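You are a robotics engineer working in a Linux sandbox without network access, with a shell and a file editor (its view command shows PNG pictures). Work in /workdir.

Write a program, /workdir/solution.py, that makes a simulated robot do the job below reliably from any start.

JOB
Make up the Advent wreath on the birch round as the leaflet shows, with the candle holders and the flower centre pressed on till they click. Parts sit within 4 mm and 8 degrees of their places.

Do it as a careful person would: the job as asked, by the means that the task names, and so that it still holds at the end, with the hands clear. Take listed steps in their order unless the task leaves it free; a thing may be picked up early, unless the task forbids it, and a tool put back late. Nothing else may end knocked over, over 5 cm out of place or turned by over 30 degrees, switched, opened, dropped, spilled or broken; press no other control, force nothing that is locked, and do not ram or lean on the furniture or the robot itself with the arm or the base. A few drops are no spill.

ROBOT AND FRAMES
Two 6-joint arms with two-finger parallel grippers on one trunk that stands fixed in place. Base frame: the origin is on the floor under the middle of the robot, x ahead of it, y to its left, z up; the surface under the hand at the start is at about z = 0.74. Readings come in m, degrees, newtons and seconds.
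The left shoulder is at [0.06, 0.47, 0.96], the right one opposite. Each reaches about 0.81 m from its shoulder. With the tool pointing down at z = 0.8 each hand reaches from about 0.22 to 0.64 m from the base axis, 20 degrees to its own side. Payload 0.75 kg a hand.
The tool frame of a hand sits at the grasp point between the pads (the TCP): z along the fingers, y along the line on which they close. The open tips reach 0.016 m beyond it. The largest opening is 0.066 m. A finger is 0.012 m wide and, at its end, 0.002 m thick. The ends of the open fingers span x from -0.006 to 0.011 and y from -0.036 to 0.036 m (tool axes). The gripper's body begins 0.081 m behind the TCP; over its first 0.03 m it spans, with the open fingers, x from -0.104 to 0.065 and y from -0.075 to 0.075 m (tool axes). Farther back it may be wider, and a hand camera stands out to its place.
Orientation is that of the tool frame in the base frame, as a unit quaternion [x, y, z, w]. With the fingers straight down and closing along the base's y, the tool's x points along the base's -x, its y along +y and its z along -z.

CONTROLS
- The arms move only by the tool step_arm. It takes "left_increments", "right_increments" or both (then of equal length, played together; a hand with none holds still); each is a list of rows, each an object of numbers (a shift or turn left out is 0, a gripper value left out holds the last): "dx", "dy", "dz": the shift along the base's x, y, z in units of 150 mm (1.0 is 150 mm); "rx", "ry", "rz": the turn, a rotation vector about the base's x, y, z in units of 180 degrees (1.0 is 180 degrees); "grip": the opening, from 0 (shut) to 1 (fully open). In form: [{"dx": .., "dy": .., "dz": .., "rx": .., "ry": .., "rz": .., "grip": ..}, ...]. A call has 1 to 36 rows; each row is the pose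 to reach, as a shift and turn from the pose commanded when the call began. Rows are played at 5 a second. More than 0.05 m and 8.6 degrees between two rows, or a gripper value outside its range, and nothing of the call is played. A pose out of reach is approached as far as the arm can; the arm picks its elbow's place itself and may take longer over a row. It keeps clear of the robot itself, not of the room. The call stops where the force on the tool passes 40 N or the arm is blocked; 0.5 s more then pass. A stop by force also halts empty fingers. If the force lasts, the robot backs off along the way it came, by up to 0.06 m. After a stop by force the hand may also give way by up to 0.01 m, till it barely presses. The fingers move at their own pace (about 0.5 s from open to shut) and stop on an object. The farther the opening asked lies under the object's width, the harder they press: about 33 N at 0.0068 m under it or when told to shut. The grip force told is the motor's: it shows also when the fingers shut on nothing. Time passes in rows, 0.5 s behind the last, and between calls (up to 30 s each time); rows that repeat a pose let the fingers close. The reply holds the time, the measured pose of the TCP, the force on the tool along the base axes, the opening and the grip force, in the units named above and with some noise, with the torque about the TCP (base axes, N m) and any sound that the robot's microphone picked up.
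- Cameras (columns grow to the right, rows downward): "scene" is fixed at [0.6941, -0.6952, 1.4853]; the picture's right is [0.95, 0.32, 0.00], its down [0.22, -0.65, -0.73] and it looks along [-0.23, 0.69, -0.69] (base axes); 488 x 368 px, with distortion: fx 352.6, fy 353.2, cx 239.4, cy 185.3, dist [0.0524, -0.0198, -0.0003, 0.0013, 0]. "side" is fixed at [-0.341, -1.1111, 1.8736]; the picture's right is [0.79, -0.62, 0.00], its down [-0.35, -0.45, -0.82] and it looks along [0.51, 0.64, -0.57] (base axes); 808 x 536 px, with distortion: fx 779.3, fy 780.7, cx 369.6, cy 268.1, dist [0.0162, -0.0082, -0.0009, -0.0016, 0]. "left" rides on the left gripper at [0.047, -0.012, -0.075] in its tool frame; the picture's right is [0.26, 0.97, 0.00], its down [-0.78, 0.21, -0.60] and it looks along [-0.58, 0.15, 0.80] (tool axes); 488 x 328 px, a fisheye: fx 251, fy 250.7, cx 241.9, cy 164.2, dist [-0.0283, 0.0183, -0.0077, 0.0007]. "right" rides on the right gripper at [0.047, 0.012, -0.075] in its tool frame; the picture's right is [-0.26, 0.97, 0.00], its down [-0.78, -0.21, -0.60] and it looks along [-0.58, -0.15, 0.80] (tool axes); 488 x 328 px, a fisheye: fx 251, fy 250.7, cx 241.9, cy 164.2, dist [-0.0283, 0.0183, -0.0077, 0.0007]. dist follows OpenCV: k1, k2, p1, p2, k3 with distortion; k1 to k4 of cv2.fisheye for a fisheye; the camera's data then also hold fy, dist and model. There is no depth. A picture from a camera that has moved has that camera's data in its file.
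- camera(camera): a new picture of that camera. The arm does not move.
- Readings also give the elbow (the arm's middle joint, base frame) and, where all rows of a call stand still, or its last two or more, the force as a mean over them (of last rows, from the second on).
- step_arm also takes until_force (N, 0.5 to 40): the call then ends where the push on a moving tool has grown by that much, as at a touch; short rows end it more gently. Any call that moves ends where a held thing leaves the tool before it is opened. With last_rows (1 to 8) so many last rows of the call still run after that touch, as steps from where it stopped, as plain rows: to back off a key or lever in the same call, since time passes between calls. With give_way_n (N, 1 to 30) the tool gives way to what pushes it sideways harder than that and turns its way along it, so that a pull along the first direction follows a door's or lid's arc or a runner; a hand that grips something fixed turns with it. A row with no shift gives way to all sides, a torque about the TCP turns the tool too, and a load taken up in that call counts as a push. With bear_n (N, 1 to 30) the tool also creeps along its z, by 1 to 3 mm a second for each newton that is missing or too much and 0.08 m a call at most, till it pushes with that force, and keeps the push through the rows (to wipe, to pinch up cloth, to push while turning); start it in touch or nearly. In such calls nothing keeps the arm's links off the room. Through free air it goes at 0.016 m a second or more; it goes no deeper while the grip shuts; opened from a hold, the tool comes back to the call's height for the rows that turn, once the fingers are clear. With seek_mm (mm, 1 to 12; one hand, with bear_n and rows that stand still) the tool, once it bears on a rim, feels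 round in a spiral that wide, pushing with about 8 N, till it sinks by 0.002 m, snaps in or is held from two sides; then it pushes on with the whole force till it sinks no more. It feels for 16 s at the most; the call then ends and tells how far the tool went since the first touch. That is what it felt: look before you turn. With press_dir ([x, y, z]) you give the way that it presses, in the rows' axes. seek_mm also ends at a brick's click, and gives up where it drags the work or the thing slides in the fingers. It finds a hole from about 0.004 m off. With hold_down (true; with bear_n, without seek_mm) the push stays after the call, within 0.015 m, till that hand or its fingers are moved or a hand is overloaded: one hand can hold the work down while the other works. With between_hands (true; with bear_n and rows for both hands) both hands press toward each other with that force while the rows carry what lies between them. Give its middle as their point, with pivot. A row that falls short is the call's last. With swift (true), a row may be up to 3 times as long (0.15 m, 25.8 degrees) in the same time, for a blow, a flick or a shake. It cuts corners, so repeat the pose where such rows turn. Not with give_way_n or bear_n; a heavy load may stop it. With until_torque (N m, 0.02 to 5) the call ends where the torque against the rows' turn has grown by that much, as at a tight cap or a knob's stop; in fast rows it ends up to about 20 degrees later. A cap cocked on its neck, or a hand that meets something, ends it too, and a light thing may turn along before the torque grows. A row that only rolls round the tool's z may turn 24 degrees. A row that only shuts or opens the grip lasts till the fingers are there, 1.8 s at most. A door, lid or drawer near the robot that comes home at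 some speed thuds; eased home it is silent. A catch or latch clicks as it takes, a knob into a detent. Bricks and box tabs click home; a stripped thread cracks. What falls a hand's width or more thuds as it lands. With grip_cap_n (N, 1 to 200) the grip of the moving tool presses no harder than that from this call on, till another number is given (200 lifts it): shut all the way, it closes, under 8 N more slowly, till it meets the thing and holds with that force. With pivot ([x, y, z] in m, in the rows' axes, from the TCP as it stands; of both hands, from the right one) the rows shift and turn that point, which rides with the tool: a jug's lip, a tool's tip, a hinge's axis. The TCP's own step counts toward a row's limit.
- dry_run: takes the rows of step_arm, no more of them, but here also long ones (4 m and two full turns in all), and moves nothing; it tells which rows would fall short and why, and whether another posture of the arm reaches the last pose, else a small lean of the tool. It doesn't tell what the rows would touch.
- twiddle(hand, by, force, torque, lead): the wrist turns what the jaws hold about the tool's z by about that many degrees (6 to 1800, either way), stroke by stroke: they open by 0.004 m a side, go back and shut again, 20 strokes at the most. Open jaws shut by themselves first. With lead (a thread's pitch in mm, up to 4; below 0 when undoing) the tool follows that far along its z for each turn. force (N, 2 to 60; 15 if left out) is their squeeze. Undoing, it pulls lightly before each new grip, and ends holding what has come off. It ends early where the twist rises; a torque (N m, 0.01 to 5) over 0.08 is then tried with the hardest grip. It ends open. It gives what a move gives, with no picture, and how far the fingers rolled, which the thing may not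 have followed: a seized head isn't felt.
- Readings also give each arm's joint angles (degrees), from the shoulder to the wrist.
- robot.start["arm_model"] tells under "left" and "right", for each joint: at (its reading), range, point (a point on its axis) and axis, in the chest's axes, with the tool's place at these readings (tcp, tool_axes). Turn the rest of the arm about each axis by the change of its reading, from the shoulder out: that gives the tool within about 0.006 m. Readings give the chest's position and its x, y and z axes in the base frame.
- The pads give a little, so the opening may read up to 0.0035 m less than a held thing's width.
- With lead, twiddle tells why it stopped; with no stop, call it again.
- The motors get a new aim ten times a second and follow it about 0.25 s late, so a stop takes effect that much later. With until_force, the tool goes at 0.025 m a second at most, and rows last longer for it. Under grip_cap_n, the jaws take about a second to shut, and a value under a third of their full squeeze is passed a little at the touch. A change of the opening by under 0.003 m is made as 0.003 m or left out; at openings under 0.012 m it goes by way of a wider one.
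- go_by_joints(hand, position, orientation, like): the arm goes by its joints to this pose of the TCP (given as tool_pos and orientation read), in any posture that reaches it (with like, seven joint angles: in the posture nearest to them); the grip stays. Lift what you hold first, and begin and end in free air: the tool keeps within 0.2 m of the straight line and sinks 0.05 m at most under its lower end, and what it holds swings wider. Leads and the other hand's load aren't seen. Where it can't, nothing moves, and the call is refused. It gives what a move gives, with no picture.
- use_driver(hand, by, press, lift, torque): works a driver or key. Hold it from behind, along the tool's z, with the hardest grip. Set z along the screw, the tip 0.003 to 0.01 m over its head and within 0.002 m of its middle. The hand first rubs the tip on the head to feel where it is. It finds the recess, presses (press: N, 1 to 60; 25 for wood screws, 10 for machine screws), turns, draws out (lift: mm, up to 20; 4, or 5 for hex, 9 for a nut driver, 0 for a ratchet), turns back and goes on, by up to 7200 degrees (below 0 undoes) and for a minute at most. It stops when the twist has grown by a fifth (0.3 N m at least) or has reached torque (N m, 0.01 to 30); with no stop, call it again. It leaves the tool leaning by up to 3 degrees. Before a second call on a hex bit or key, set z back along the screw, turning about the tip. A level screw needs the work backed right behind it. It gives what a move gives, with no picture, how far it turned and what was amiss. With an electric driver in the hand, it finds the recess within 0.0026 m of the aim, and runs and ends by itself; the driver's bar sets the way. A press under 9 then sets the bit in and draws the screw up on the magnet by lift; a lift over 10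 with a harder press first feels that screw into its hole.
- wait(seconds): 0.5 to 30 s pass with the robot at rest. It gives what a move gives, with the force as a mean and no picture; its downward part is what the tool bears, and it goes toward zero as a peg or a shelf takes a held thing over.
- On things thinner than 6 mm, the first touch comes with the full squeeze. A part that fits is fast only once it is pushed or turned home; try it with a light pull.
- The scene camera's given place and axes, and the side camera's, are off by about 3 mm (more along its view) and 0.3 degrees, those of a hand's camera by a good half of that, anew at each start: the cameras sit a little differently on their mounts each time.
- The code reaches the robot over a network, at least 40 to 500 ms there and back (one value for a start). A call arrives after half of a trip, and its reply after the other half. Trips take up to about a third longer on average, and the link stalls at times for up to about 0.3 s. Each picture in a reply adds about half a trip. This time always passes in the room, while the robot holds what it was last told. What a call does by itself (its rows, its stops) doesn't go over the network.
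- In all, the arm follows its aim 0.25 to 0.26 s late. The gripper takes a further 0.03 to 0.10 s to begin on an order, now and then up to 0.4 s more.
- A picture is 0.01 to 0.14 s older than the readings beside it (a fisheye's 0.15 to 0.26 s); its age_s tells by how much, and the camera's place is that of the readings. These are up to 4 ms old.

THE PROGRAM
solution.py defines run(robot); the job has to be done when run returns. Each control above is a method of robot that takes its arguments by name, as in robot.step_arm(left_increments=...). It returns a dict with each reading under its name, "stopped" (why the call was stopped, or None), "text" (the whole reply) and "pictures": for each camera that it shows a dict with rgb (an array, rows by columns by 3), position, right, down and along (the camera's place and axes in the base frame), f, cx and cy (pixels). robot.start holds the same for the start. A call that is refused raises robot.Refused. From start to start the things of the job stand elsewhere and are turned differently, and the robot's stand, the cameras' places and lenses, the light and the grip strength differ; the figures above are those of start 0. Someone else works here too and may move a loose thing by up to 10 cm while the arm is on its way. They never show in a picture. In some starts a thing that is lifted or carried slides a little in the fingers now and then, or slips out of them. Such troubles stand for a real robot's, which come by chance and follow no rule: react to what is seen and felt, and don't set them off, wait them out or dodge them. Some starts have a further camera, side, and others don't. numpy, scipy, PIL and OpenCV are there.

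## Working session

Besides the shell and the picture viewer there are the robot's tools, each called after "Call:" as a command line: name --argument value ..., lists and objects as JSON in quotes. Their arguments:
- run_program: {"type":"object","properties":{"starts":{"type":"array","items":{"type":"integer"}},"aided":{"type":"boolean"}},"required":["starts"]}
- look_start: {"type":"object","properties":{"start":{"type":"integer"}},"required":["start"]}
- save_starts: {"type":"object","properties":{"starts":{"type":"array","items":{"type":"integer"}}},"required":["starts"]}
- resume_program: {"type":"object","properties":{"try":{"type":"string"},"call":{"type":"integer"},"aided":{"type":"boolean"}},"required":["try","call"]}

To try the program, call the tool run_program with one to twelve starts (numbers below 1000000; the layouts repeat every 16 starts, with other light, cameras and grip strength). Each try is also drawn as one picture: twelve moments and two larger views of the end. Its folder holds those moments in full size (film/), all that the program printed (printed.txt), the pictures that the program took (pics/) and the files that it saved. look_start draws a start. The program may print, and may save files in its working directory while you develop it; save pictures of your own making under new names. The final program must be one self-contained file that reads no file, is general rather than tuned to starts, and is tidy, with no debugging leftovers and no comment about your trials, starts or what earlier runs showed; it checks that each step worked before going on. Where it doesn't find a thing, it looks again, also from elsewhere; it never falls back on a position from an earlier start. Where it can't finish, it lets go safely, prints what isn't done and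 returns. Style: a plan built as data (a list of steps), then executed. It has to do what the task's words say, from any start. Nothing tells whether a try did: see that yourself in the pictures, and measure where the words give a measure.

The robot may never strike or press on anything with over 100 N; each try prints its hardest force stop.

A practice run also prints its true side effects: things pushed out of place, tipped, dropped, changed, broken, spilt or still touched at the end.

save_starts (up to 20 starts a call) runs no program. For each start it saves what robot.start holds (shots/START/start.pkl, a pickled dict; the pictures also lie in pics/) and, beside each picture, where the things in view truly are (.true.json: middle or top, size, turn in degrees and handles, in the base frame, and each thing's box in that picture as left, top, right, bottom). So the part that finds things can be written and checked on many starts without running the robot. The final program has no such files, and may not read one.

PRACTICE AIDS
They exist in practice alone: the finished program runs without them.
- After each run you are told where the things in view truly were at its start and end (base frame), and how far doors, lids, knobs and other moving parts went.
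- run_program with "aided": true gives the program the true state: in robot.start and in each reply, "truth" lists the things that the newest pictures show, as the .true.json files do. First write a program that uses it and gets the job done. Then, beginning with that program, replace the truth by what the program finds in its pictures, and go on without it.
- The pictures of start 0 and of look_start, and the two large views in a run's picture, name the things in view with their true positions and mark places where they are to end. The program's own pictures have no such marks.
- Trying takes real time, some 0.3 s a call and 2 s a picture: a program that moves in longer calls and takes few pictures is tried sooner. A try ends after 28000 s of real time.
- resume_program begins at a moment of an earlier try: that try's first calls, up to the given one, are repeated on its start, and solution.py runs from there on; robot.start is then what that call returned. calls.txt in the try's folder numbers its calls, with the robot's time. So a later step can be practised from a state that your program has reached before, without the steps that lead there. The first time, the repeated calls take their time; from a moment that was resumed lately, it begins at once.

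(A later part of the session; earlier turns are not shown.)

```bash
cd /workdir; cat src/a1*.py src/a2*.py src/a3*.py
```

```text
"""Make up the Advent wreath on the birch round.

Both arms calibrate themselves on the holes of the round. Every part is then
found with a hand camera, gripped, measured again in the fingers, set in its
place and checked. Lengths are in metres and angles in radians.
"""
from copy import copy
from dataclasses import dataclass
from functools import cached_property

import cv2
import numpy as np
from scipy.ndimage import distance_transform_edt
from scipy.optimize import least_squares
from scipy.spatial.transform import Rotation

MM, DEG = 1e-3, np.pi / 180
UP = np.array([0.0, 0.0, 1.0])


class Trouble(Exception):
    """A step did not go as planned."""


class Stopped(Trouble):
    """The robot broke off a move."""


class Lost(Trouble):
    """A part is no longer where it was last seen."""

    def __init__(self, part):
        super().__init__(f"lost sight of the {part.kind.name}")
        self.part = part


# ---------------------------------------------------------------- geometry

def rot_x(a):
    c, s = np.cos(a), np.sin(a)
    return np.array([[1, 0, 0], [0, c, -s], [0, s, c]])


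def rot_y(a):
    c, s = np.cos(a), np.sin(a)
    return np.array([[c, 0, s], [0, 1, 0], [-s, 0, c]])


def rot_z(a):
    c, s = np.cos(a), np.sin(a)
    return np.array([[c, -s, 0], [s, c, 0], [0, 0, 1]])


def turn(vector):
    """The rotation matrix of a rotation vector."""
    return cv2.Rodrigues(np.asarray(vector, float))[0]


def turn_of(matrix):
    """The rotation vector of a rotation matrix."""
    return Rotation.from_matrix(matrix).as_rotvec()


def pose(position, rotation=np.eye(3)):
    result = np.eye(4)
    result[:3, :3], result[:3, 3] = rotation, position
    return result


def inverse(frame):
    return pose(-frame[:3, 3] @ frame[:3, :3], frame[:3, :3].T)


def carry(frame, points):
    """Points given in a frame, expressed in that frame's parent."""
    return np.asarray(points) @ frame[:3, :3].T + frame[:3, 3]


def shifted(frame, shift):
    return pose(frame[:3, 3] + shift, frame[:3, :3])


def norm(vectors):
    return np.sqrt(np.sum(np.square(vectors), axis=-1))


def unit(vectors):
    return np.asarray(vectors) / np.maximum(norm(vectors), 1e-12)[..., None]


def angle_between(a, b):
    return np.arccos(np.clip(np.sum(unit(a) * unit(b), axis=-1), -1, 1))


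def wrap(angle, period=2 * np.pi):
    return (angle + period / 2) % period - period / 2


def heading(angle):
    return np.stack([np.cos(angle), np.sin(angle), np.zeros_like(angle)], axis=-1)


def bearing(vector):
    return np.arctan2(vector[..., 1], vector[..., 0])


def swing(source, target):
    """The smallest rotation that takes one direction to another."""
    axis = np.cross(source, target)
    if norm(axis) < 1e-9:
        axis = np.cross(source, [0.6, 0.8, 0.0])
    return turn(unit(axis) * angle_between(source, target))


def attitude(yaw, lean):
    """Fingers down, tips leaning out along the yaw, closing line level."""
    return rot_z(yaw) @ rot_y(-lean) @ np.diag([-1.0, 1.0, -1.0])


# -------------------------------------------------------------- kinematics

UPPER_ARM, FOREARM, WRIST_TO_TCP = np.array([0.06, 0.0, 0.30]), 0.30, 0.1997
WRIST_REACH = 0.600
LINK_TO_TOOL = np.array([[0.0, 0, 1], [0, 1, 0], [-1, 0, 0]])
JOINT_LOW = np.array([-170, -95, -80, -150, 12, -165]) * DEG
JOINT_HIGH = np.array([170, 66, 82, 150, 120, 165]) * DEG


def forward(shoulder, q):
    """The tool frame at these joint angles."""
    upper = rot_z(q[0]) @ rot_y(q[1])
    fore = upper @ rot_y(q[2])
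    hand = fore @ rot_x(q[3]) @ rot_y(q[4]) @ rot_x(q[5])
    tcp = shoulder + upper @ UPPER_ARM + fore[:, 0] * FOREARM + hand[:, 0] * WRIST_TO_TCP
    return pose(tcp, hand @ LINK_TO_TOOL)


def backward(shoulder, tool):
    """The joint angles, elbow up, that come nearest to a tool frame."""
    wrist = tool[:3, 3] - WRIST_TO_TCP * tool[:3, 2] - shoulder
    upper, span = norm(UPPER_ARM), norm(wrist)
    rise = np.arcsin(wrist[2] / span)
    at_shoulder = np.arccos(np.clip((upper**2 + span**2 - FOREARM**2) / (2 * upper * span), -1, 1))
    at_wrist = np.arccos(np.clip((FOREARM**2 + span**2 - upper**2) / (2 * FOREARM * span), -1, 1))
    waist, lift = bearing(wrist), np.arctan2(UPPER_ARM[2], UPPER_ARM[0]) - rise - at_shoulder
    w = (rot_z(waist) @ rot_y(at_wrist - rise)).T @ tool[:3, :3] @ LINK_TO_TOOL.T
    return np.array([waist, lift, at_wrist - rise - lift, np.arctan2(w[1, 0], -w[2, 0]),
                     np.arccos(np.clip(w[0, 0], -1, 1)), np.arctan2(w[0, 1], w[0, 2])])


def solve(shoulder, tool):
    """Joint angles for a tool frame, or None where the arm is not at ease."""
    if norm(tool[:3, 3] - WRIST_TO_TCP * tool[:3, 2] - shoulder) > WRIST_REACH:
        return None
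    q = backward(shoulder, tool)
    return q if np.all((q > JOINT_LOW) & (q < JOINT_HIGH)) else None


def jacobian(function, x, step=1e-5):
    base = function(x)
    return np.stack([(function(x + d) - base) / step for d in np.eye(len(x)) * step], axis=-1)


# ------------------------------------------------------------------- views

def camera_frame(picture):
    axes = np.array([picture["right"], picture["down"], picture["along"]], float).T
    return pose(picture["position"], Rotation.from_matrix(axes).as_matrix())


class View:
    """A hand camera's picture, placed by the arm's calibration."""

    def __init__(self, picture, arm):
        self.rgb, self.arm, self.width = picture["rgb"], arm, arm.width
        self.focal = np.array([picture["f"], picture["fy"]])
        self.centre = np.array([picture["cx"], picture["cy"]])
        self.lens = np.r_[np.asarray(picture["dist"], float)[::-1], 1.0]
        self.q = backward(arm.shoulder, camera_frame(picture) @ inverse(arm.mount))
        self.place()

    def frame_for(self, errors):
        tool = forward(self.arm.shoulder, self.q + errors[:6])
        return tool @ pose(errors[6:9], turn(errors[9:12])) @ self.arm.mount

    def place(self):
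        self.tool = forward(self.arm.shoulder, self.q + self.arm.errors[:6])
        self.frame = self.frame_for(self.arm.errors)
        self.eye = self.frame[:3, 3]
        return self

    def project(self, points, frame=None):
        frame = self.frame if frame is None else frame
        local = (np.asarray(points) - frame[:3, 3]) @ frame[:3, :3]
        off_axis = np.maximum(norm(local[..., :2]), 1e-12)
        angle = np.minimum(np.arctan2(off_axis, local[..., 2]), 1.5)
        radius = angle * np.polyval(self.lens, angle**2)
        return self.centre + self.focal * local[..., :2] * (radius / off_axis)[..., None]

    def rays(self, pixels):
        flat = (np.asarray(pixels, float) - self.centre) / self.focal
        radius = angle = np.maximum(norm(flat), 1e-12)
        for _ in range(4):
            angle = radius / np.polyval(self.lens, angle**2)
        local = np.concatenate([flat * (np.sin(angle) / radius)[..., None], np.cos(angle)[..., None]], -1)
        return local @ self.frame[:3, :3].T

    def on_level(self, pixels, z):
        rays = self.rays(pixels)
        return self.eye + rays * ((z - self.eye[2]) / np.minimum(rays[..., 2], -1e-3))[..., None]

    @cached_property
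    def smooth(self):
        return blur(self.rgb, 0.7)

    @cached_property
    def tones(self):
        """Log red/green, log blue/green and log green, each against the mat's."""
        red, green, blue = cv2.split(np.log(self.smooth + 6) - self.arm.white)
        return red - green, blue - green, green

    @cached_property
    def clear(self):
        """1 where neither a finger nor the lens hood is in the way."""
        mask = np.zeros(self.rgb.shape[:2], np.uint8)
        cv2.circle(mask, self.centre.astype(int).tolist(), 256, 1, -1)
        for side in (-1, 1):
            fill(mask, self.project(carry(self.tool, finger_points(self.width, side))), 0)
        return cv2.erode(mask, disc(5), borderValue=0).astype(np.float32)

    def without(self, held):
        """This view with a part in the fingers masked out as well."""
        other, mask = copy(self), self.clear.copy()
        fill(mask, self.project(carry(self.tool, held.points)), 0)
        other.clear = cv2.erode(mask, disc(3))
        return other

    @cached_property
    def colours(self):
        """For each colour of the parts, from -1 (surely not) to 1 (surely)."""
        red, blue, green = self.tones
        across, down = np.gradient(np.log(np.exp(green) + 0.1))
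        a, b, c = (blur(product, 2.2) for product in (across * across, down * down, across * down))
        grain = np.sqrt(np.maximum((a + b) / 2 - np.hypot((a - b) / 2, c), 0))
        grain = np.log(cv2.medianBlur(np.clip(grain * 1275, 0, 255).astype(np.uint8), 13) / np.float32(1275) + 0.005)
        soft_red, soft_blue = blur(red, 1.5), blur(blue, 1.5)
        tests = {"green": [(-0.17 - red) / 0.1],
                 "red": [(red - 0.75) / 0.2, (blue + 0.7) / 0.15],
                 "pink": [(red - 0.39) / 0.08, (0.95 - red) / 0.1, (blue + 0.2 + 0.35 * red) / 0.1],
                 "brass": [(-0.6 - blue) / 0.15, (red - 0.05) / 0.1, (-blue - red) / 0.1],
                 "scales": [(grain + 3.2) / 0.4, (soft_red - 0.07) / 0.04, (0.42 - soft_red) / 0.06, (soft_blue + 0.33) / 0.06]}
        colours = {name: np.clip(np.min(margins, axis=0), -1, 1) for name, margins in tests.items()}
        glint = (red > -0.03) & (blue > 0.03) & (green > -0.6) & (blur(colours["pink"], 6) > -0.8)
        colours["pink"] = np.maximum(colours["pink"], cv2.morphologyEx(colours["pink"], cv2.MORPH_CLOSE, disc(21)) * glint - ~glint)
        return {**colours, "pin": (red - blue) / 0.15, "bore": -np.log(norm(self.smooth) + 30) / 0.3}


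def disc(size):
    return cv2.getStructuringElement(cv2.MORPH_ELLIPSE, (size, size))


def blur(image, sigma):
    return cv2.GaussianBlur(np.float32(image), (0, 0), sigma)


def fill(image, pixels, value):
    cv2.fillConvexPoly(image, cv2.convexHull(np.int32(np.clip(pixels, -2000, 2000) * 16)), value, shift=4)


def sample(image, pixels):
    """An image's values at a table of pixels; 0 outside it."""
    return cv2.remap(image, np.float32(pixels), None, cv2.INTER_LINEAR)


def find_dots(view):
    """Dark spots on bare wood: column, row and area of each."""
    grey = blur(view.rgb @ np.float32([0.45, 0.45, 0.1]), 0.7)
    ground = cv2.morphologyEx(grey, cv2.MORPH_CLOSE, disc(25))
    dark = (grey < 0.68 * ground) & (ground > 60)
    count, labels, boxes, _ = cv2.connectedComponentsWithStats(dark.astype(np.uint8))
    dots = []
    for label in range(1, count):
        x, y, w, h, area = boxes[label]
        cut = min(x, y) < 4 or x + w > grey.shape[1] - 4 or y + h > grey.shape[0] - 4
        if cut or not max(3, 0.45 * w * h) <= area <= 1200:
            continue
        window = np.s_[y - 4:y + h + 4, x - 4:x + w + 4]
        spot = (labels[window] == label).astype(np.uint8)
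        inner = cv2.dilate(spot, np.ones((3, 3), np.uint8))
        ring = (cv2.dilate(spot, disc(7)) > 0) & (inner == 0)
        wood = np.median(grey[window][ring])
        red, green, blue = np.median(view.rgb[window][ring], axis=0)
        if grey[window][ring].min() < 0.62 * wood or grey[window].min() > 0.58 * wood:
            continue
        weight = np.clip(0.9 - grey[window] / wood, 0, 0.45) / 0.45 * inner
        if red > 1.1 * blue and green > 0.6 * red and weight.sum() > 1:
            rows, columns = np.mgrid[window]
            dots.append([np.average(columns, weights=weight), np.average(rows, weights=weight), weight.sum()])
    return np.array(dots).reshape(-1, 3)


def pair_up(found, expected, limit):
    """Indices of the found and expected points that are each other's nearest."""
    if not len(found) or not len(expected):
        return np.zeros((2, 0), int)
    apart = norm(found[:, None] - expected[None])
    pairs = [(i, j) for i, j in enumerate(apart.argmin(1)) if apart[i, j] < limit and apart[:, j].argmin() == i]
    return np.array(pairs, int).reshape(-1, 2).T


# ------------------------------------------------------------- calibration

TABLE_TOP, MAT_TOP, RACK_TOP, ROUND_TOP = 0.740, 0.748, 0.767, 0.773
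RACK_ROWS = (0.19, 0.26, 0.33, -0.19)
RACK_HOLES = np.array([(x, y, RACK_TOP) for y in RACK_ROWS for x in (-0.105, -0.035, 0.035, 0.105)])
ROUND_RADIUS, HOLE_RING = 0.131, 0.103
HOLE_ANGLES = (45 + 30 * np.arange(12)) * DEG
ARM_DOUBT = np.r_[np.array([1.5, 0.6, 0.6, 4, 1.2, 2.5]) * DEG, [2 * MM] * 3, [0.25 * DEG] * 3]
DOT_NOISE = 0.35


def flat_frame(x, y, yaw):
    return pose([x, y, 0], rot_z(yaw))


def holes_of(x, y, yaw):
    """The round's twelve holes, anticlockwise; every third takes a holder."""
    return np.array([x, y, ROUND_TOP]) + HOLE_RING * heading(HOLE_ANGLES + yaw)


def find_round(view):
    """The round's place in one view and its dots by hole, without prior knowledge."""
    dots = find_dots(view)
    flat = view.on_level(dots[:, :2], ROUND_TOP) @ [1, 1j, 0]
    ring = HOLE_RING * np.exp(1j * HOLE_ANGLES)
    guesses = []
    for a in flat:
        for b in flat:
            scale = (b - a) / (ring[1] - ring[0])
            if 0.7 < abs(scale) < 1.4:
                miss = np.abs(flat[:, None] - (a + scale * (ring - ring[0]))).min(0)
                guesses.append((np.exp(-(miss / 0.015)**2).sum(), a - scale * ring[0], scale))
    best = None
    for _, middle, scale in sorted(guesses, key=lambda guess: -guess[0])[:8]:
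        spot = np.array([middle.real, middle.imag, np.angle(scale)])
        holes, bent = holes_of(*spot), np.zeros(6)

        def seen(change):
            return view.project(holes, pose(view.eye + change[:3], turn(change[3:]) @ view.frame[:3, :3]))

        i, j = pair_up(np.c_[flat.real, flat.imag], (middle + scale * ring).view(float).reshape(-1, 2), 0.018)
        for limit in (6, 3, 1.5):
            if len(i) >= 4:
                bent = least_squares(lambda c: np.r_[(seen(c)[j] - dots[i, :2]).ravel(), c[:3] / 0.04, c[3:] / 0.1],
                                     bent, loss="soft_l1").x
                i, j = pair_up(dots[:, :2], seen(bent), limit)
        if len(i) >= 6 and norm(bent[3:]) < 12 * DEG and (best is None or len(i) > len(best[1])):
            best = spot, i, j
    if best is None:
        return None
    spot, i, j = best
    reach = holes_of(*spot)[j] - view.eye
    size = dots[i, 2] * norm(reach)**3 / -reach[:, 2]
    first = int(np.argmax([size[j % 3 == k].mean() if np.any(j % 3 == k) else 0 for k in range(3)]))
    yaw = wrap(spot[2] + first * 30 * DEG, 90 * DEG)
    j = (j + round((spot[2] - yaw) / (30 * DEG))) % 12
    return np.r_[spot[:2], yaw], dots[i, :2], j


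class Calibration:
    """One estimate of both arms' errors and of the place and turn of the round and of the mat."""

    def __init__(self, arms):
        self.state = np.zeros(30)
        self.cover = np.diag(np.r_[ARM_DOUBT, ARM_DOUBT, np.ones(6)]**2)
        self.spot, self.mat = self.state[24:27], self.state[27:]
        self.slots = {arm.side: slice(12 * k, 12 * k + 12) for k, arm in enumerate(arms)}
        for arm in arms:
            arm.errors = self.state[self.slots[arm.side]]

    @property
    def middle(self):
        return np.r_[self.spot[:2], ROUND_TOP]

    def holes(self, state=None):
        """The twelve holes of the round, then those of the racks."""
        state = self.state if state is None else state
        return np.vstack([holes_of(*state[24:27]), carry(flat_frame(*state[27:]), RACK_HOLES)])

    def predict(self, state, sightings):
        holes = self.holes(state)
        return np.concatenate([view.project(holes[j], view.frame_for(state[self.slots[view.arm.side]])).ravel()
                               for view, _, j in sightings])

    def learn(self, sightings):
        """Take (view, pixels, holes) sightings in, if they agree with each other."""
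        sightings = [sighting for sighting in sightings if len(sighting[2])]
        if not sightings:
            return False
        seen = np.concatenate([pixels.ravel() for _, pixels, _ in sightings])
        state, known = self.state.copy(), np.linalg.inv(self.cover)
        for tolerance in (30, 10, 3, 1.5, 1, 1):
            miss = seen - self.predict(state, sightings)
            slope = jacobian(lambda s: self.predict(s, sightings), state)
            weighted = slope.T / (1 + (miss / tolerance)**2) / DOT_NOISE**2
            cover = np.linalg.inv(known + weighted @ slope)
            state = state + cover @ (weighted @ miss - known @ (state - self.state))
        self.miss = np.percentile(np.abs(miss), 70)
        if self.miss < 1.5:
            self.state[:], self.cover = state, cover
        return self.miss < 1.5

    def sighting(self, view, holes, slack):
        """The dots of a view that lie about where these holes are expected."""
        holes = np.array(list(holes), int)
        dots, expected = find_dots(view)[:, :2], self.holes()[holes]
        found = view.on_level(dots, expected[0, 2])
        i, j = pair_up(found, expected, 3 * slack + 3 * MM)
        if len(i):
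            moves = found[i] - expected[j]
            agreed = norm(moves - np.median(moves, axis=0)) < 3 * MM + slack
            i, j = i[agreed], j[agreed]
        return view, dots[i], holes[j]

    def follow(self, view, holes, slack):
        """Refresh the place of the round, which may have slid; tells the holes seen."""
        sighting = self.sighting(view, holes, slack)
        self.cover[24:27, 24:27] += np.diag([slack, slack, slack / HOLE_RING / 2])**2
        return sighting[2].tolist() if self.learn([sighting]) else []


# -------------------------------------------------------------------- arms

MAX_OPENING = 0.066
# How far a joint rests from its aim after being dragged to larger or to smaller angles.
LAG_UP = np.array([-0.22, 0.35, -0.3, -0.25, -0.25, -0.25]) * DEG
LAG_DOWN = np.array([0.2, 2.5, 0.7, 0.25, 0.45, 0.25]) * DEG
STIFFNESS = np.array([43, 265, 227, 10, 37, 10])


def between(start, end, pace, spin=6 * DEG):
    """Frames along a straight line, the end included."""
    shift, twist = (end - start)[:3, 3], turn_of(end[:3, :3] @ start[:3, :3].T)
    count = int(np.ceil(max(norm(shift) / pace, norm(twist) / spin, 1)))
    return [pose(start[:3, 3] + share * shift, turn(share * twist) @ start[:3, :3])
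            for share in np.arange(1, count + 1) / count]


def sweep(shoulder, start, end, pace=0.03):
    """Joint angles along a straight line in joint space, easing out."""
    for count in range(1, 200):
        path = start + np.sin(np.linspace(0, np.pi / 2, count + 1))[:, None] * (end - start)
        frames = [forward(shoulder, q) for q in path]
        if all(len(between(a, b, pace)) == 1 for a, b in zip(frames, frames[1:])):
            return list(path[1:])


class Arm:
    """One arm. Joint angles are the motors'; frames are the calibrated ones."""

    def __init__(self, robot, side):
        self.robot, self.side, self.errors = robot, side, np.zeros(12)
        model, start = robot.start["arm_model"][side], robot.start
        self.shoulder = np.array(start["chest position"]) + np.array(model["point"][1]) @ np.array(start["chest axes"])
        self.read(start)
        self.aim = self.q.copy()
        self.mount = inverse(forward(self.shoulder, self.q)) @ camera_frame(start["pictures"][side])
        self.lag = np.array([LAG_UP, LAG_DOWN])
        self.random = np.random.default_rng(0)
        self.home = pose([0.36, 0.5 * np.sign(self.shoulder[1]), 1.0], attitude(0, 10 * DEG))
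        self.load = self.white = None

    def read(self, reply):
        self.reply = reply
        rotation = Rotation.from_quat(reply[self.side + "_orientation"]).as_matrix()
        self.q = backward(self.shoulder, pose(reply[self.side + "_tool_pos"], rotation))
        self.width, self.squeeze = reply[self.side + "_width"], reply[self.side + "_grasp_force"]
        self.force = np.array(reply[self.side + "_contact_force"])
        return reply

    def tool_at(self, q):
        return forward(self.shoulder, q + self.errors[:6])

    @property
    def tool(self):
        return self.tool_at(self.q)

    def joints_for(self, tool):
        return backward(self.shoulder, tool) - self.errors[:6]

    def look(self):
        view = View(self.robot.camera(camera=self.side)["pictures"][self.side], self)
        self.q = view.q.copy()
        return view

    def send(self, frames, grip=None, **options):
        """Play motor frames as the rows of one call."""
        origin, rows = forward(self.shoulder, self.aim), []
        for frame in frames:
            shift, spin = (frame - origin)[:3, 3] / 0.15, turn_of(frame[:3, :3] @ origin[:3, :3].T) / np.pi
            rows.append(dict(zip(("dx", "dy", "dz", "rx", "ry", "rz"), np.r_[shift, spin].round(9).tolist())))
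            if grip is not None:
                rows[-1]["grip"] = float(np.clip(grip / MAX_OPENING, 0, 1))
        reply = self.read(self.robot.step_arm(**{self.side + "_increments": rows}, **options))
        self.aim = self.q.copy() if reply["stopped"] else backward(self.shoulder, frames[-1])
        if reply["stopped"]:
            raise Stopped(reply["stopped"])
        return reply

    def shift(self, shift, rows=1, rest=0, **options):
        origin = forward(self.shoulder, self.aim)
        shares = np.minimum(np.arange(1, rows + rest + 1) / rows, 1)
        return self.send([shifted(origin, share * np.asarray(shift)) for share in shares], **options)

    def set_grip(self, opening, **options):
        return self.shift(np.zeros(3), grip=opening, **options)

    def pull(self, q, rest=1, **options):
        """Aim at joint angles, whatever holds the arm back."""
        frames = between(forward(self.shoulder, self.aim), forward(self.shoulder, q), 0.006, 2 * DEG)[-30:]
        return self.send(frames + frames[-1:] * rest, **options)

    def relax(self):
        """Aim so that the arm neither moves nor pushes."""
        return self.pull(self.q - (LAG_UP + LAG_DOWN) / 2)

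    def drive(self, path, rest=0, **options):
        """Drag the joints along a path of angles, each aim leading by the joint's friction."""
        frames, last, lag = [forward(self.shoulder, self.aim)], self.q, self.q - self.aim
        for q in path:
            moving = np.clip(np.abs(q - last) / (0.15 * DEG), 0, 1)
            lag = np.clip(lag + moving * (np.where(q > last, LAG_UP, LAG_DOWN) - lag), LAG_UP, LAG_DOWN)
            frames += between(frames[-1], forward(self.shoulder, q - lag), 0.049, 8.5 * DEG)
            last = q
        frames = frames[1:] + frames[-1:] * rest
        for first in range(0, len(frames), 36):
            self.send(frames[first:first + 36], **options)
        self.lag = np.array([LAG_UP, LAG_DOWN])

    def line(self, tool, pace=0.015, **options):
        self.drive([self.joints_for(frame) for frame in between(self.tool, tool, pace)], **options)

    def glide(self, q, **options):
        self.drive(sweep(self.shoulder, self.q, q), **options)

    def jump(self, q):
        """Go to q by the robot's own planner, which also resets its aim."""
        tool = forward(self.shoulder, q)
        self.read(self.robot.go_by_joints(hand=self.side, position=tool[:3, 3].tolist(),
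                                          orientation=Rotation.from_matrix(tool[:3, :3]).as_quat().tolist(),
                                          like=list(self.reply[self.side + "_joint angles"])))
        self.aim = np.array(q)

    def nudge(self, point, target, weights=(1, 1, 0.5), learn=True):
        """One shift of the aim that should bring a point of the tool to a target despite friction."""
        origin, before = forward(self.shoulder, self.aim), self.q
        aiming = jacobian(lambda shift: backward(self.shoulder, shifted(origin, shift)), np.zeros(3))
        moving = jacobian(lambda q: carry(self.tool_at(q), point), before)
        wanted, lag = target - carry(self.tool, point), before - self.aim
        low, high = np.minimum(self.lag[0], lag), np.maximum(self.lag[1], lag)
        doubt = self.random.normal(size=(6, 1, 6)) * np.array([0.03, 0.06, 0.08, 0.08, 0.1, 0.08]) * DEG
        best = wanted
        for spread in (12 * MM, 5 * MM, 2 * MM, 0.7 * MM):
            shifts = np.vstack([best, best + self.random.normal(size=(1500, 3)) * spread])
            behind = lag - shifts @ aiming.T + np.concatenate([doubt, -doubt])
            misses = ((np.clip(behind, low, high) - behind) @ moving.T - wanted) * weights
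            best = shifts[np.argmin(np.mean(np.sum(misses**2, -1), 0) + 0.003 * np.sum(shifts**2, -1))]
        self.shift(best, rows=int(norm(best) / 0.012) + 1, rest=1)
        if learn:
            lag, moved = self.q - self.aim, self.q - before
            self.lag[0] = np.where(moved > 0.1 * DEG, (self.lag[0] + lag) / 2, np.minimum(self.lag[0], lag))
            self.lag[1] = np.where(moved < -0.1 * DEG, (self.lag[1] + lag) / 2, np.maximum(self.lag[1], lag))
        return carry(self.tool, point) - target

    def settle(self, point, target, tolerance, tries=10):
        """Nudge until a point of the tool is at a target; tells whether it got there."""
        tolerance = np.asarray(tolerance)
        miss = carry(self.tool, point) - target
        for _ in range(tries):
            if norm(miss / tolerance) < 1:
                break
            miss = self.nudge(point, target, tolerance.min() / tolerance)
        return norm(miss / tolerance) < 1
```

```bash
cd /workdir; cat src/a4*.py src/a5*.py src/a6*.py
```

```text
# ------------------------------------------------------------------- world

def lathe(rings, count):
    """Points on circles about the z axis, each given by height and radius."""
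    circle = heading(np.arange(count) * 2 * np.pi / count)
    return (rings[:, None, :1] * UP + rings[:, None, 1:] * circle).reshape(-1, 3)


class Kind:
    """A sort of part: convex round pieces as (height, radius) in mm above its foot, and any leaves."""

    def __init__(self, name, pieces, middle, core, bore=None, leaves=0, leaf=()):
        self.name, self.middle, self.core, self.leaves = name, middle * MM, core * MM, leaves
        self.colour, sections = pieces[-1][0], [np.array(rings, float) for _, rings in pieces]
        self.pieces = [(colour, lathe(rings * MM, 36)) for (colour, _), rings in zip(pieces, sections)]
        self.bore = None if bore is None else np.array(bore) * MM
        if leaves:
            blade = np.array([(x, side * y, 4) for x, y in leaf for side in (-1, 1)]) * MM
            self.pieces += [(self.colour, blade @ rot_z(2 * np.pi * k / leaves)) for k in range(leaves)]
            sections.append(np.array([(0, leaf[-1][0] / 2), (0, leaf[-1][0]), (3, leaf[-1][0])]))
        self.rings = np.vstack(sections) * MM
        self.hull = lathe(self.rings, 24 if leaves else 12)
        self.height, self.radius = self.rings.max(0)
        solid = np.zeros((200, 200), np.uint8)
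        for rings in sections:
            fill(solid, np.vstack([rings[:, ::-1], rings[:, ::-1] * [0, 1]]) + [0, 40], 1)
        self.gaps = (distance_transform_edt(1 - solid) - distance_transform_edt(solid) + solid) * MM

    def distance(self, height, radius):
        place = np.stack([height / MM + 40, radius / MM], -1)
        cell = np.clip(place, 0, 199)
        return self.gaps[tuple(np.rint(cell).astype(int).T)].T + norm(place - cell) * MM

    def at(self, middle, axis=UP, spin=0.0):
        return Part(self, pose(middle - self.middle * axis, swing(UP, axis) @ rot_z(spin)))


PIN = [(0, 1.9), (1.5, 2.8), (16, 2.8)]
BALL = [(37.8 - 16.7 * np.cos(a), 16.7 * np.sin(a)) for a in np.linspace(0, np.pi, 19)]
GREEN = Kind("green leaf whorl", [("green", [(0, 8), (12, 8)])], 4, 34, (12, 3), 6,
             [(0, 0), (20, 15), (31, 17.4), (41, 15.5), (51, 10.5), (58, 5.7), (64, 0)])
RED = Kind("red petal whorl", [("red", [(0, 8), (12, 8)])], 4, 30, (12, 3), 7,
           [(0, 0), (17, 13.5), (27, 14.7), (35, 12.5), (42, 8.8), (47, 4.9), (52, 0)])
CENTRE = Kind("flower centre", [("brass", [(0, 8.7), (12.5, 8.7), (14.2, 7.8), (16.6, 4.5)])], 8, 8, (0, 3.3))
HOLDER = Kind("candle holder", [("brass", [(0, 2.8), (1.5, 3.8), (16, 3.8)]), ("brass", [(15.5, 18.8), (16.3, 18.8)]),
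                                ("brass", [(36, 13.6), (37, 13.6)]), ("brass", [(16, 12.8), (36, 12.8)])], 26, 13, (37, 11.4))
CONE = Kind("pine cone pick", [("pin", PIN), ("scales", [(15, 9), (19, 15), (26, 17.5), (35, 17.5), (45, 12.5), (54, 5)])], 33, 16)
BAUBLE = Kind("bauble pick", [("pin", PIN), ("brass", [(15.3, 5.8), (23, 5.8)]), ("pink", BALL)], 37.8, 17)
CANDLE = Kind("red candle", [("red", [(0, 9.5), (1, 10.3), (86, 10.3), (96, 3)])], 48, 10)
ROUND = Kind("birch round", [("wood", [(0, 133), (25, 133)]), ("green", [(25, 3), (58, 3)])], 25, 133)


@dataclass(eq=False)
class Part:
    """A part with its frame: the origin is its foot and z is its axis."""
    kind: Kind
    frame: np.ndarray

    @property
    def foot(self):
        return self.frame[:3, 3]

    @property
    def axis(self):
        return self.frame[:3, 2]

    @property
    def middle(self):
        return self.foot + self.kind.middle * self.axis

    @property
    def tilt(self):
        return angle_between(self.axis, UP)

    @property
    def points(self):
        return carry(self.frame, self.kind.hull)

    def moved(self, frame):
        return Part(self.kind, frame @ self.frame)

    def changed(self, change):
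        """The part shifted by change[:3] and turned about its middle by change[3:]."""
        return self.moved(pose(self.middle + change[:3], turn(change[3:])) @ pose(-self.middle))

    def change_from(self, other):
        return np.r_[self.middle - other.middle, turn_of(self.frame[:3, :3] @ other.frame[:3, :3].T)]

    def distance(self, points):
        offset = points - self.foot
        height = offset @ self.axis
        return self.kind.distance(height, norm(offset - height[..., None] * self.axis))


def lattice(xs, ys, zs):
    return np.stack(np.meshgrid(xs, ys, zs), -1).reshape(-1, 3) * MM


def finger_points(opening, side):
    """Points on one finger, in the tool frame."""
    points = []
    for z in (16, 12, 7, 2, -4, -11, -19, -28, -38, -50, -63, -76):
        low, high, thick = (np.interp(z, (-76, -50, 16), ends) for ends in ((-20, -24, -4), (20, 28, 7), (26, 28, 2)))
        points.append(lattice(np.linspace(low, high, 3), side * (opening / MM / 2 + np.array([0, thick])), [z]))
    return np.vstack(points)


HAND_BODY = np.vstack([lattice((-20, 0, 20), np.linspace(-75, 75, 11), (-100, -76)),
                       lattice((-40, 18), (-22, 0, 22), np.linspace(-230, -85, 7)),
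                       lattice((-112, -90, -68), (-22, 0, 22), (-140, -96)),
                       lattice((44, 66), (-20, 0, 20), (-85,)), lattice((57,), (-20, 0, 20), (-73,))])


def hand_points(opening):
    return np.vstack([finger_points(opening, -1), finger_points(opening, 1), HAND_BODY])


def block(x, y, z):
    """A box between these bounds: its frame and half sizes."""
    bounds = np.array([x, y, z], float)
    return pose(bounds.mean(1)), np.diff(bounds)[:, 0] / 2


HOLE_DEPTH = 0.015
MAT_BLOCKS = ([block((-0.16, 0.16), (-0.42, 0.42), (0, MAT_TOP))]
              + [block((-0.12, 0.12), (y - 0.015, y + 0.015), (0, RACK_TOP)) for y in RACK_ROWS])
STATION_BLOCKS = [block((-0.174, 0.062), (0.463, 0.8), (0, 0.823)),
                  (pose([0.185, 0, MAT_TOP], rot_y(31 * DEG)) @ pose([0.1, 0, 0.15]), np.array([0.1, 0.23, 0.16])),
                  block((-0.4, 0.6), (-1, 1), (0, TABLE_TOP))]


class World:
    """What is known of the table: the station, the mat with its racks, the round and the parts."""

    def __init__(self, arms):
        self.arms, self.calibration = arms, Calibration(arms)
        self.loose, self.filled = [], []

    def without(self, part):
        other = copy(self)
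        other.loose = [loose for loose in self.loose if loose is not part]
        return other

    @property
    def wreath(self):
        return flat_frame(*self.calibration.spot)

    @property
    def parts(self):
        return self.loose + [place.part.moved(self.wreath) for place in self.filled]

    @property
    def mat(self):
        return flat_frame(*self.calibration.mat)

    @property
    def round(self):
        return ROUND.at(self.calibration.middle)

    @property
    def blocks(self):
        mat = self.mat
        return [(mat @ frame, half) for frame, half in MAT_BLOCKS + STATION_BLOCKS]

    def fixed_distance(self, points):
        gaps = self.round.distance(points)
        for frame, half in self.blocks:
            beyond = np.abs(carry(inverse(frame), points)) - half
            gaps = np.minimum(gaps, norm(np.maximum(beyond, 0)) + np.minimum(beyond.max(-1), 0))
        return gaps

    def in_sight(self, eye, points):
        """Which points no rack, box or leaflet hides from an eye, and which aren't sunk into the round."""
        free = self.round.distance(points) > -1.5 * MM
        for frame, half in self.blocks[1:-1]:
            start, way = carry(inverse(frame), eye), (points - eye) @ frame[:3, :3] + 1e-9
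            near, far = (-np.sign(way) * half - start) / way, (np.sign(way) * half - start) / way
            free &= np.maximum(near.max(-1), 0) > np.minimum(far.min(-1), 1)
        return free

    def distance(self, points):
        """How far each point is from everything known."""
        gaps, flat = self.fixed_distance(points), points.reshape(-1, 3)
        low, high = flat.min(0) - 0.1, flat.max(0) + 0.1
        for part in self.parts:
            if np.all((low < part.middle) & (part.middle < high)):
                gaps = np.minimum(gaps, part.distance(points))
        return gaps

    def clearance(self, points):
        return self.distance(points).min()

    def taken(self, point, margin):
        return any(part.distance(point[None])[0] < margin for part in self.parts)

    def socket(self, part):
        """The mouth of the hole that a part stands in, if any."""
        holes = self.calibration.holes()
        miss = holes - HOLE_DEPTH * UP - part.foot
        near = (norm(miss[:, :2]) < 5 * MM) & (np.abs(miss[:, 2]) < 7 * MM) & (part.tilt < 12 * DEG)
        return holes[near][0] if near.any() else None


# ------------------------------------------------------------------- sight

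def outline(view, part, spacing=3.0):
    """For each piece: its colour, points on its share of the silhouette, and their normals in the picture."""
    hulls = []
    for colour, points in part.kind.pieces:
        points = carry(part.frame, points)
        pixels = view.project(points)
        order = cv2.convexHull(np.float32(pixels), returnPoints=False)[:, 0]
        order = np.r_[order, order[0]]
        edges = np.diff(pixels[order], axis=0)
        hulls.append((colour, points[order], pixels[order[:-1]], edges, unit(edges[:, ::-1] * [1, -1])))
    for colour, points, corners, edges, normals in hulls:
        way = np.r_[0, np.cumsum(norm(edges))]
        stops = np.arange(0, way[-1], spacing)
        rim = np.stack([np.interp(stops, way, axis) for axis in points.T], -1)
        pixels, free = view.project(rim), np.ones(len(rim), bool)
        for _, _, other, _, outward in hulls:
            if other is not corners:
                free &= (pixels @ outward.T - np.sum(other * outward, 1)).max(1) > 1.5
        if free.any():
            yield colour, rim[free], normals[np.searchsorted(way, stops[free], "right") - 1]
    if faces(view, part) > 0.2:
        rim = carry(part.frame, lathe(part.kind.bore[None], int(8 + 3 * part.kind.bore[1] / MM)))
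        pixels = view.project(rim)
        normals = unit((np.roll(pixels, 1, 0) - np.roll(pixels, -1, 0))[:, ::-1] * [1, -1])
        yield "bore", rim, normals * np.sign(normals[0] @ (pixels[0] - pixels.mean(0)))


def faces(view, part):
    """How squarely a part's bore is turned to a camera."""
    if part.kind.bore is None:
        return -1
    height = part.kind.bore[0]
    return unit(view.eye - part.foot - height * part.axis) @ part.axis * np.sign(height - part.kind.middle)


def trace(world, view, part, reach):
    """Outline points and normals, how far along these the picture has its edge, and how surely."""
    found, steps = [], np.arange(-2 * reach - 10, 2 * reach + 11) / 2
    for colour, points, normals in outline(view, part):
        lines = view.project(points)[:, None] + steps[:, None] * normals[:, None]
        clear, shades = cv2.erode(sample(view.clear, lines), np.ones((1, 5))), sample(view.smooth, lines)
        span = 5 if colour == "scales" else 3
        own = cv2.blur(sample(view.colours[colour], lines), (2 * span - 1, 1))
        drop = np.clip(np.roll(own, span, 1) - np.roll(own, -span, 1), 0, 2) / 2
        sharp = norm(np.gradient(shades, axis=1)) / (norm(shades) + 40) / 0.03
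        strength = drop if colour == "scales" else np.minimum(2 * drop, 1) * (sharp + 0.3 * drop)
        best = 10 + np.argmax((strength * np.exp(-0.5 * (steps / reach)**2))[:, 10:-10], 1)
        left, peak, right = (strength[np.arange(len(best)), best + k] for k in (-1, 0, 1))
        offset = steps[best] + 0.5 * np.clip((right - left) / (2 * np.maximum(2 * peak - left - right, 1e-6)), -1, 1)
        sure = np.minimum(peak * 2, 1) * clear[np.arange(len(best)), best] * clear[:, len(steps) // 2]
        sure *= world.in_sight(view.eye, points)
        noise = 0.6 + (1.5 * MM if colour == "scales" else 0) * view.focal[0] / norm(part.middle - view.eye)
        found.append(np.c_[points, normals, offset, sure, np.full(len(best), noise)])
    return np.vstack(found)


def doubt(shift, spin, frame=np.eye(4)):
    """The information in a guess that may be off by these shifts and turns along a frame's axes."""
    axes = np.kron(np.eye(2), frame[:3, :3])
    return axes @ np.diag(np.r_[np.broadcast_to(shift, 3), np.broadcast_to(spin, 3)]**-2.0) @ axes.T


def fit(world, part, views, known, reaches=(10, 6, 4, 3, 2, 2), guess=None):
    """The part moved till its outline lies on the edges in the views."""
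    guess = guess or part
    for reach in reaches:
        slopes, rows = [], []
        for view in views:
            found = trace(world, view, part, reach)
            points, normals = found[:, :3], found[:, 3:5]
            push = np.stack([np.sum((view.project(points + d) - view.project(points)) * normals, 1) / 1e-5
                             for d in np.eye(3) * 1e-5], -1)
            slopes.append(np.c_[push, np.cross(points - part.middle, push)])
            rows.append(found[:, 5:])
        slope, (offset, sure, noise) = np.vstack(slopes), np.vstack(rows).T
        change, astray = np.zeros(6), part.change_from(guess)
        for tolerance in (reach / 2, 1.5, 1.5):
            weighted = slope.T * sure / (1 + ((offset - slope @ change) / noise / tolerance)**2) / noise**2 / 3
            change = np.linalg.solve(known + weighted @ slope, weighted @ offset - known @ astray)
        part = part.changed(change)
    return part


def likeness(view, part):
    """How well a part's pieces are filled with their colours, less the spill around; and the share in view."""
    pixels = [view.project(carry(part.frame, points)) for _, points in part.kind.pieces]
    labels = np.zeros(view.clear.shape, np.uint8)
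    for label, piece in enumerate(pixels, 1):
        fill(labels, piece, label)
    inside = labels > 0
    around = (cv2.dilate(labels, disc(9)) > 0) & ~inside
    own = sum(np.sum((view.colours[colour] * view.clear)[labels == label])
              for label, (colour, _) in enumerate(part.kind.pieces, 1))
    spill = np.sum((np.maximum(view.colours[part.kind.colour], 0) * view.clear)[around])
    seen = view.clear[inside].sum()
    return (own - spill) / (seen + 20), seen / max(cv2.contourArea(cv2.convexHull(np.float32(np.vstack(pixels)))), seen, 1)


# ------------------------------------------------------------------ search

def fibonacci(count):
    height = 1 - (2 * np.arange(count) + 1) / count
    return np.sqrt(1 - height**2)[:, None] * heading(np.arange(count) * np.pi * (3 - 5**0.5)) + height[:, None] * UP


AXES = np.vstack([UP, fibonacci(900)[:730]])
AXIS_FRAMES = np.array([swing(UP, axis) for axis in AXES])
REST_TILTS = {CENTRE: (90,), CANDLE: (90,), HOLDER: (45, 104)}


def colour_spots(world, kind, views):
    """Places where the views agree on a kind's colour, the likeliest first."""
    grid = carry(world.mat, lattice(range(-312, 250, 6), range(-540, 660, 6), range(745, 826, 8)))
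    height = world.fixed_distance(grid)
    grid = grid[(height > min(kind.middle, kind.core) - 7 * MM) & (height < kind.middle + 5 * MM)]
    votes, voters = np.zeros((2, len(grid)))
    for view in views:
        pixels, far = view.project(grid), norm(grid - view.eye)
        weight = world.in_sight(view.eye, grid) * np.minimum(0.3 / far, 1)**3
        for size, share in ((0.55, 0.7), (1.0, 0.3)):
            half = (size * kind.core * view.focal[0] / far + 0.5)[:, None]
            low, high = (np.rint(pixels + 0.5 + side * half).astype(int) for side in (-1, 1))
            area = np.prod(high - low, 1)
            (x0, y0), (x1, y1) = (np.clip(corner, 0, view.clear.shape[::-1]).T for corner in (low, high))
            for tally, image in ((votes, view.colours[kind.colour] * view.clear), (voters, view.clear)):
                sums = cv2.integral(image)
                tally += share * weight * (sums[y1, x1] - sums[y0, x1] - sums[y1, x0] + sums[y0, x0]) / area
    scores = votes / (voters + 0.7)
    while scores.max() > -0.1:
        spot = grid[np.argmax(scores)]
        scores[norm(grid - spot) < max(1.4 * kind.core, 0.018)] = -1
        yield spot


def unrest(world, kind, middle, frames):
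    """For each turn of a part about its middle: how many mm it is sunk in, hovering or free to topple."""
    points = middle + (kind.hull - kind.middle * UP) @ frames.transpose(0, 2, 1)
    axes, gaps = frames[:, :, 2], world.distance(points)
    falling = unit(axes * axes[:, 2:] - UP)
    body = kind.hull[:, 2] > kind.middle / 2
    topple = world.distance(points[:, body] + 4 * MM * falling[:, None]).min(1) + 1.5 * MM
    propped = gaps[:, kind.hull[:, 2] < 1 * MM].min(1) * (axes[:, 2] > np.cos(70 * DEG))
    faults = [-gaps.min(1) - 2.5 * MM, np.maximum(gaps.min(1), propped) - 2.5 * MM, topple * (np.abs(axes[:, 2]) < np.cos(12 * DEG))]
    return np.sum(np.clip(faults, 0, 12 * MM), 0) / MM


def pin_signs(world, view, kind, middle, axes=AXES):
    """For each axis, how much a view speaks for a pick's pin (and cap) lying along it."""
    points = middle + (np.linspace(1.5, 20 if kind is BAUBLE else 13, 9)[:, None] * MM - kind.middle) * axes[:, None]
    rays = unit(points - view.eye)
    passing = np.sum((middle - points) * rays, -1)
    hidden = (passing < 0) & (norm(middle - points - passing[..., None] * rays) < kind.core + 2 * MM)
    flank = unit(np.cross(axes[:, None], rays)) * 5.5 * MM
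    pixels = view.project(points)
    left, centre, right = (sample(view.colours["pin"], view.project(points + side * flank)) for side in (-1, 0, 1))
    signs = np.clip((centre - np.maximum(left, right)) * 1.5, -0.3, 1.3) - 0.3
    if kind is BAUBLE:
        signs[:, -3:] = sample(view.colours["brass"], pixels[:, -3:])
    return np.mean(signs * sample(view.clear, pixels) * ~hidden * world.in_sight(view.eye, points), 1)


def bore_sign(view, part):
    """How much a view speaks for the bore of the flower centre being at this end."""
    inner, outer = (sample(view.colours["bore"], view.project(carry(part.frame, lathe(np.array([[0, radius]]), 12)))[None]).mean()
                    for radius in (1.3 * MM, 6.5 * MM))
    shown = sample(view.clear, view.project(part.foot)[None, None])[0, 0]
    return np.clip(inner - outer - 0.7, -1, 1) * np.clip(3 * faces(view, part) - 0.6, 0, 1) * shown


def match(world, part, views):
    """How much like the part the views look where it should be; near views count more."""
    scores, shares = np.array([likeness(view, part) for view in views]).T
    weights = shares * [world.in_sight(view.eye, part.points + 3 * MM * UP).mean()**2 / norm(view.eye - part.middle)**2 for view in views]
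    return scores @ weights / (weights.sum() + 1.5)


def showing(world, views, point, count):
    """The nearest views that show a point."""
    shown = [view for view in views if sample(view.clear, view.project(point)[None, None]) > 0.5 and world.in_sight(view.eye, point + 6 * MM * UP)]
    return sorted(shown, key=lambda view: norm(view.eye - point))[:count]


def recognise(world, kind, middle, views):
    """The resting pose of a part near a point that explains the views best, how well, and whether its ends are certain."""
    loose, level = doubt(12 * MM, 0.3), doubt(12 * MM, (0.03, 0.03, 0.3))
    if kind.leaves:
        seeds = [kind.at(middle, UP, spin) for spin in np.arange(4) * np.pi / 2 / kind.leaves]
        parts = [fit(world, seed, views, doubt(20 * MM, (0.1, 0.1, 0.5)), (14, 10, 10, 6, 4, 3, 2, 2)) for seed in seeds]
    elif kind in REST_TILTS:
        axes = [np.sin(tilt * DEG) * heading(k * np.pi / 4) + np.cos(tilt * DEG) * UP for tilt in REST_TILTS[kind] for k in range(8)]
        parts = [fit(world, kind.at(middle, axis), views[:3], loose, (10, 6, 4)) for axis in axes + [-UP]]
        parts = sorted(parts, key=lambda part: -match(world, part, views[:3]))[:3]
        parts = [fit(world, part, views, loose, (6, 4, 2, 2)) for part in parts] + [fit(world, kind.at(middle), views, level)]
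    else:
        parts = [fit(world, kind.at(middle), views, level)]
        part = parts[0]
        for _ in range(2):
            signs = sum(pin_signs(world, view, kind, part.middle) * min(0.2 / norm(view.eye - part.middle), 1) for view in views)
            support = signs - 0.08 * unrest(world, kind, part.middle, AXIS_FRAMES)
            part = fit(world, kind.at(part.middle, AXES[np.argmax(support)]), views, doubt(5 * MM, 0.07), (6, 3, 2))
        parts.append(part)

    def judged(part):
        socketed = world.socket(part) is not None
        faults = -5 if socketed else unrest(world, kind, part.middle, part.frame[None, :3, :3])[0]
        sign = signs[np.argmax(AXES @ part.axis)] if kind in (CONE, BAUBLE) else 0
        sign += sum(bore_sign(view, part) for view in views) if kind is CENTRE else 0
        merit = match(world, part, views) - 0.02 * faults + 0.25 * np.clip(sign, -1, 1.5) - 0.03 * part.tilt
        certain = socketed or sign > 0.6 or (kind not in (CONE, BAUBLE) and (kind is not CENTRE or part.tilt < 20 * DEG))
        return part, merit, certain and merit > 0.4

    return max(map(judged, parts), key=lambda verdict: verdict[1])


def take_stock(world, views, wanted):
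    """Add parts to the world's loose ones, up to the wanted number of each kind."""
    for kind, count in wanted.items():
        for spot, _ in zip(colour_spots(world, kind, views), range(40)):
            if sum(part.kind is kind for part in world.loose) >= count:
                break
            near = showing(world, views, spot, 4)
            if len(near) > 1 and not world.taken(spot, 5 * MM):
                part, merit, _ = recognise(world, kind, spot, near)
                if merit > 0.3 and not world.taken(part.middle, 2 * MM):
                    world.loose.append(part)


def in_hand(world, view, held, level=None):
    """The pose of a held part in the tool frame, and its likeness; the height of its foot may be known."""
    guess, closing = held.moved(view.tool), view.tool[:3, 1]
    known = doubt(np.array([2.5, 1.5, 2.5]) * MM, np.array([2, 10, 2]) * DEG, view.tool)
    seeds = [guess.changed(np.r_[slide * guess.axis, tip * closing])
             for slide, tip in ((0, 0), (0, 0.25), (0, -0.25), (0, 0.55), (0, -0.55), (0.007, 0), (-0.007, 0), (-0.014, 0))]

    def score(part):
        pin = pin_signs(world, view, part.kind, part.middle, part.axis[None])[0] if part.kind in (CONE, BAUBLE) else 0
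        return likeness(view, part)[0] + 0.3 * pin - 2 * norm(part.middle - guess.middle) - 0.08 * angle_between(part.axis, guess.axis)

    part = max((fit(world, seed, [view], known, (12, 8, 5, 3)) for seed in seeds), key=score)
    part = fit(world, part, [view], known, (3, 2, 2), guess)
    if level is not None:
        ray = part.foot - view.eye
        part = part.moved(pose(ray * (level - part.foot[2]) / ray[2]))
        lowest = np.r_[UP, np.cross(part.foot - part.middle, UP)] / (0.3 * MM)
        part = fit(world, part, [view], known + np.outer(lowest, lowest), (3, 2, 2))
    return part.moved(inverse(view.tool)), likeness(view, part)[0]
```

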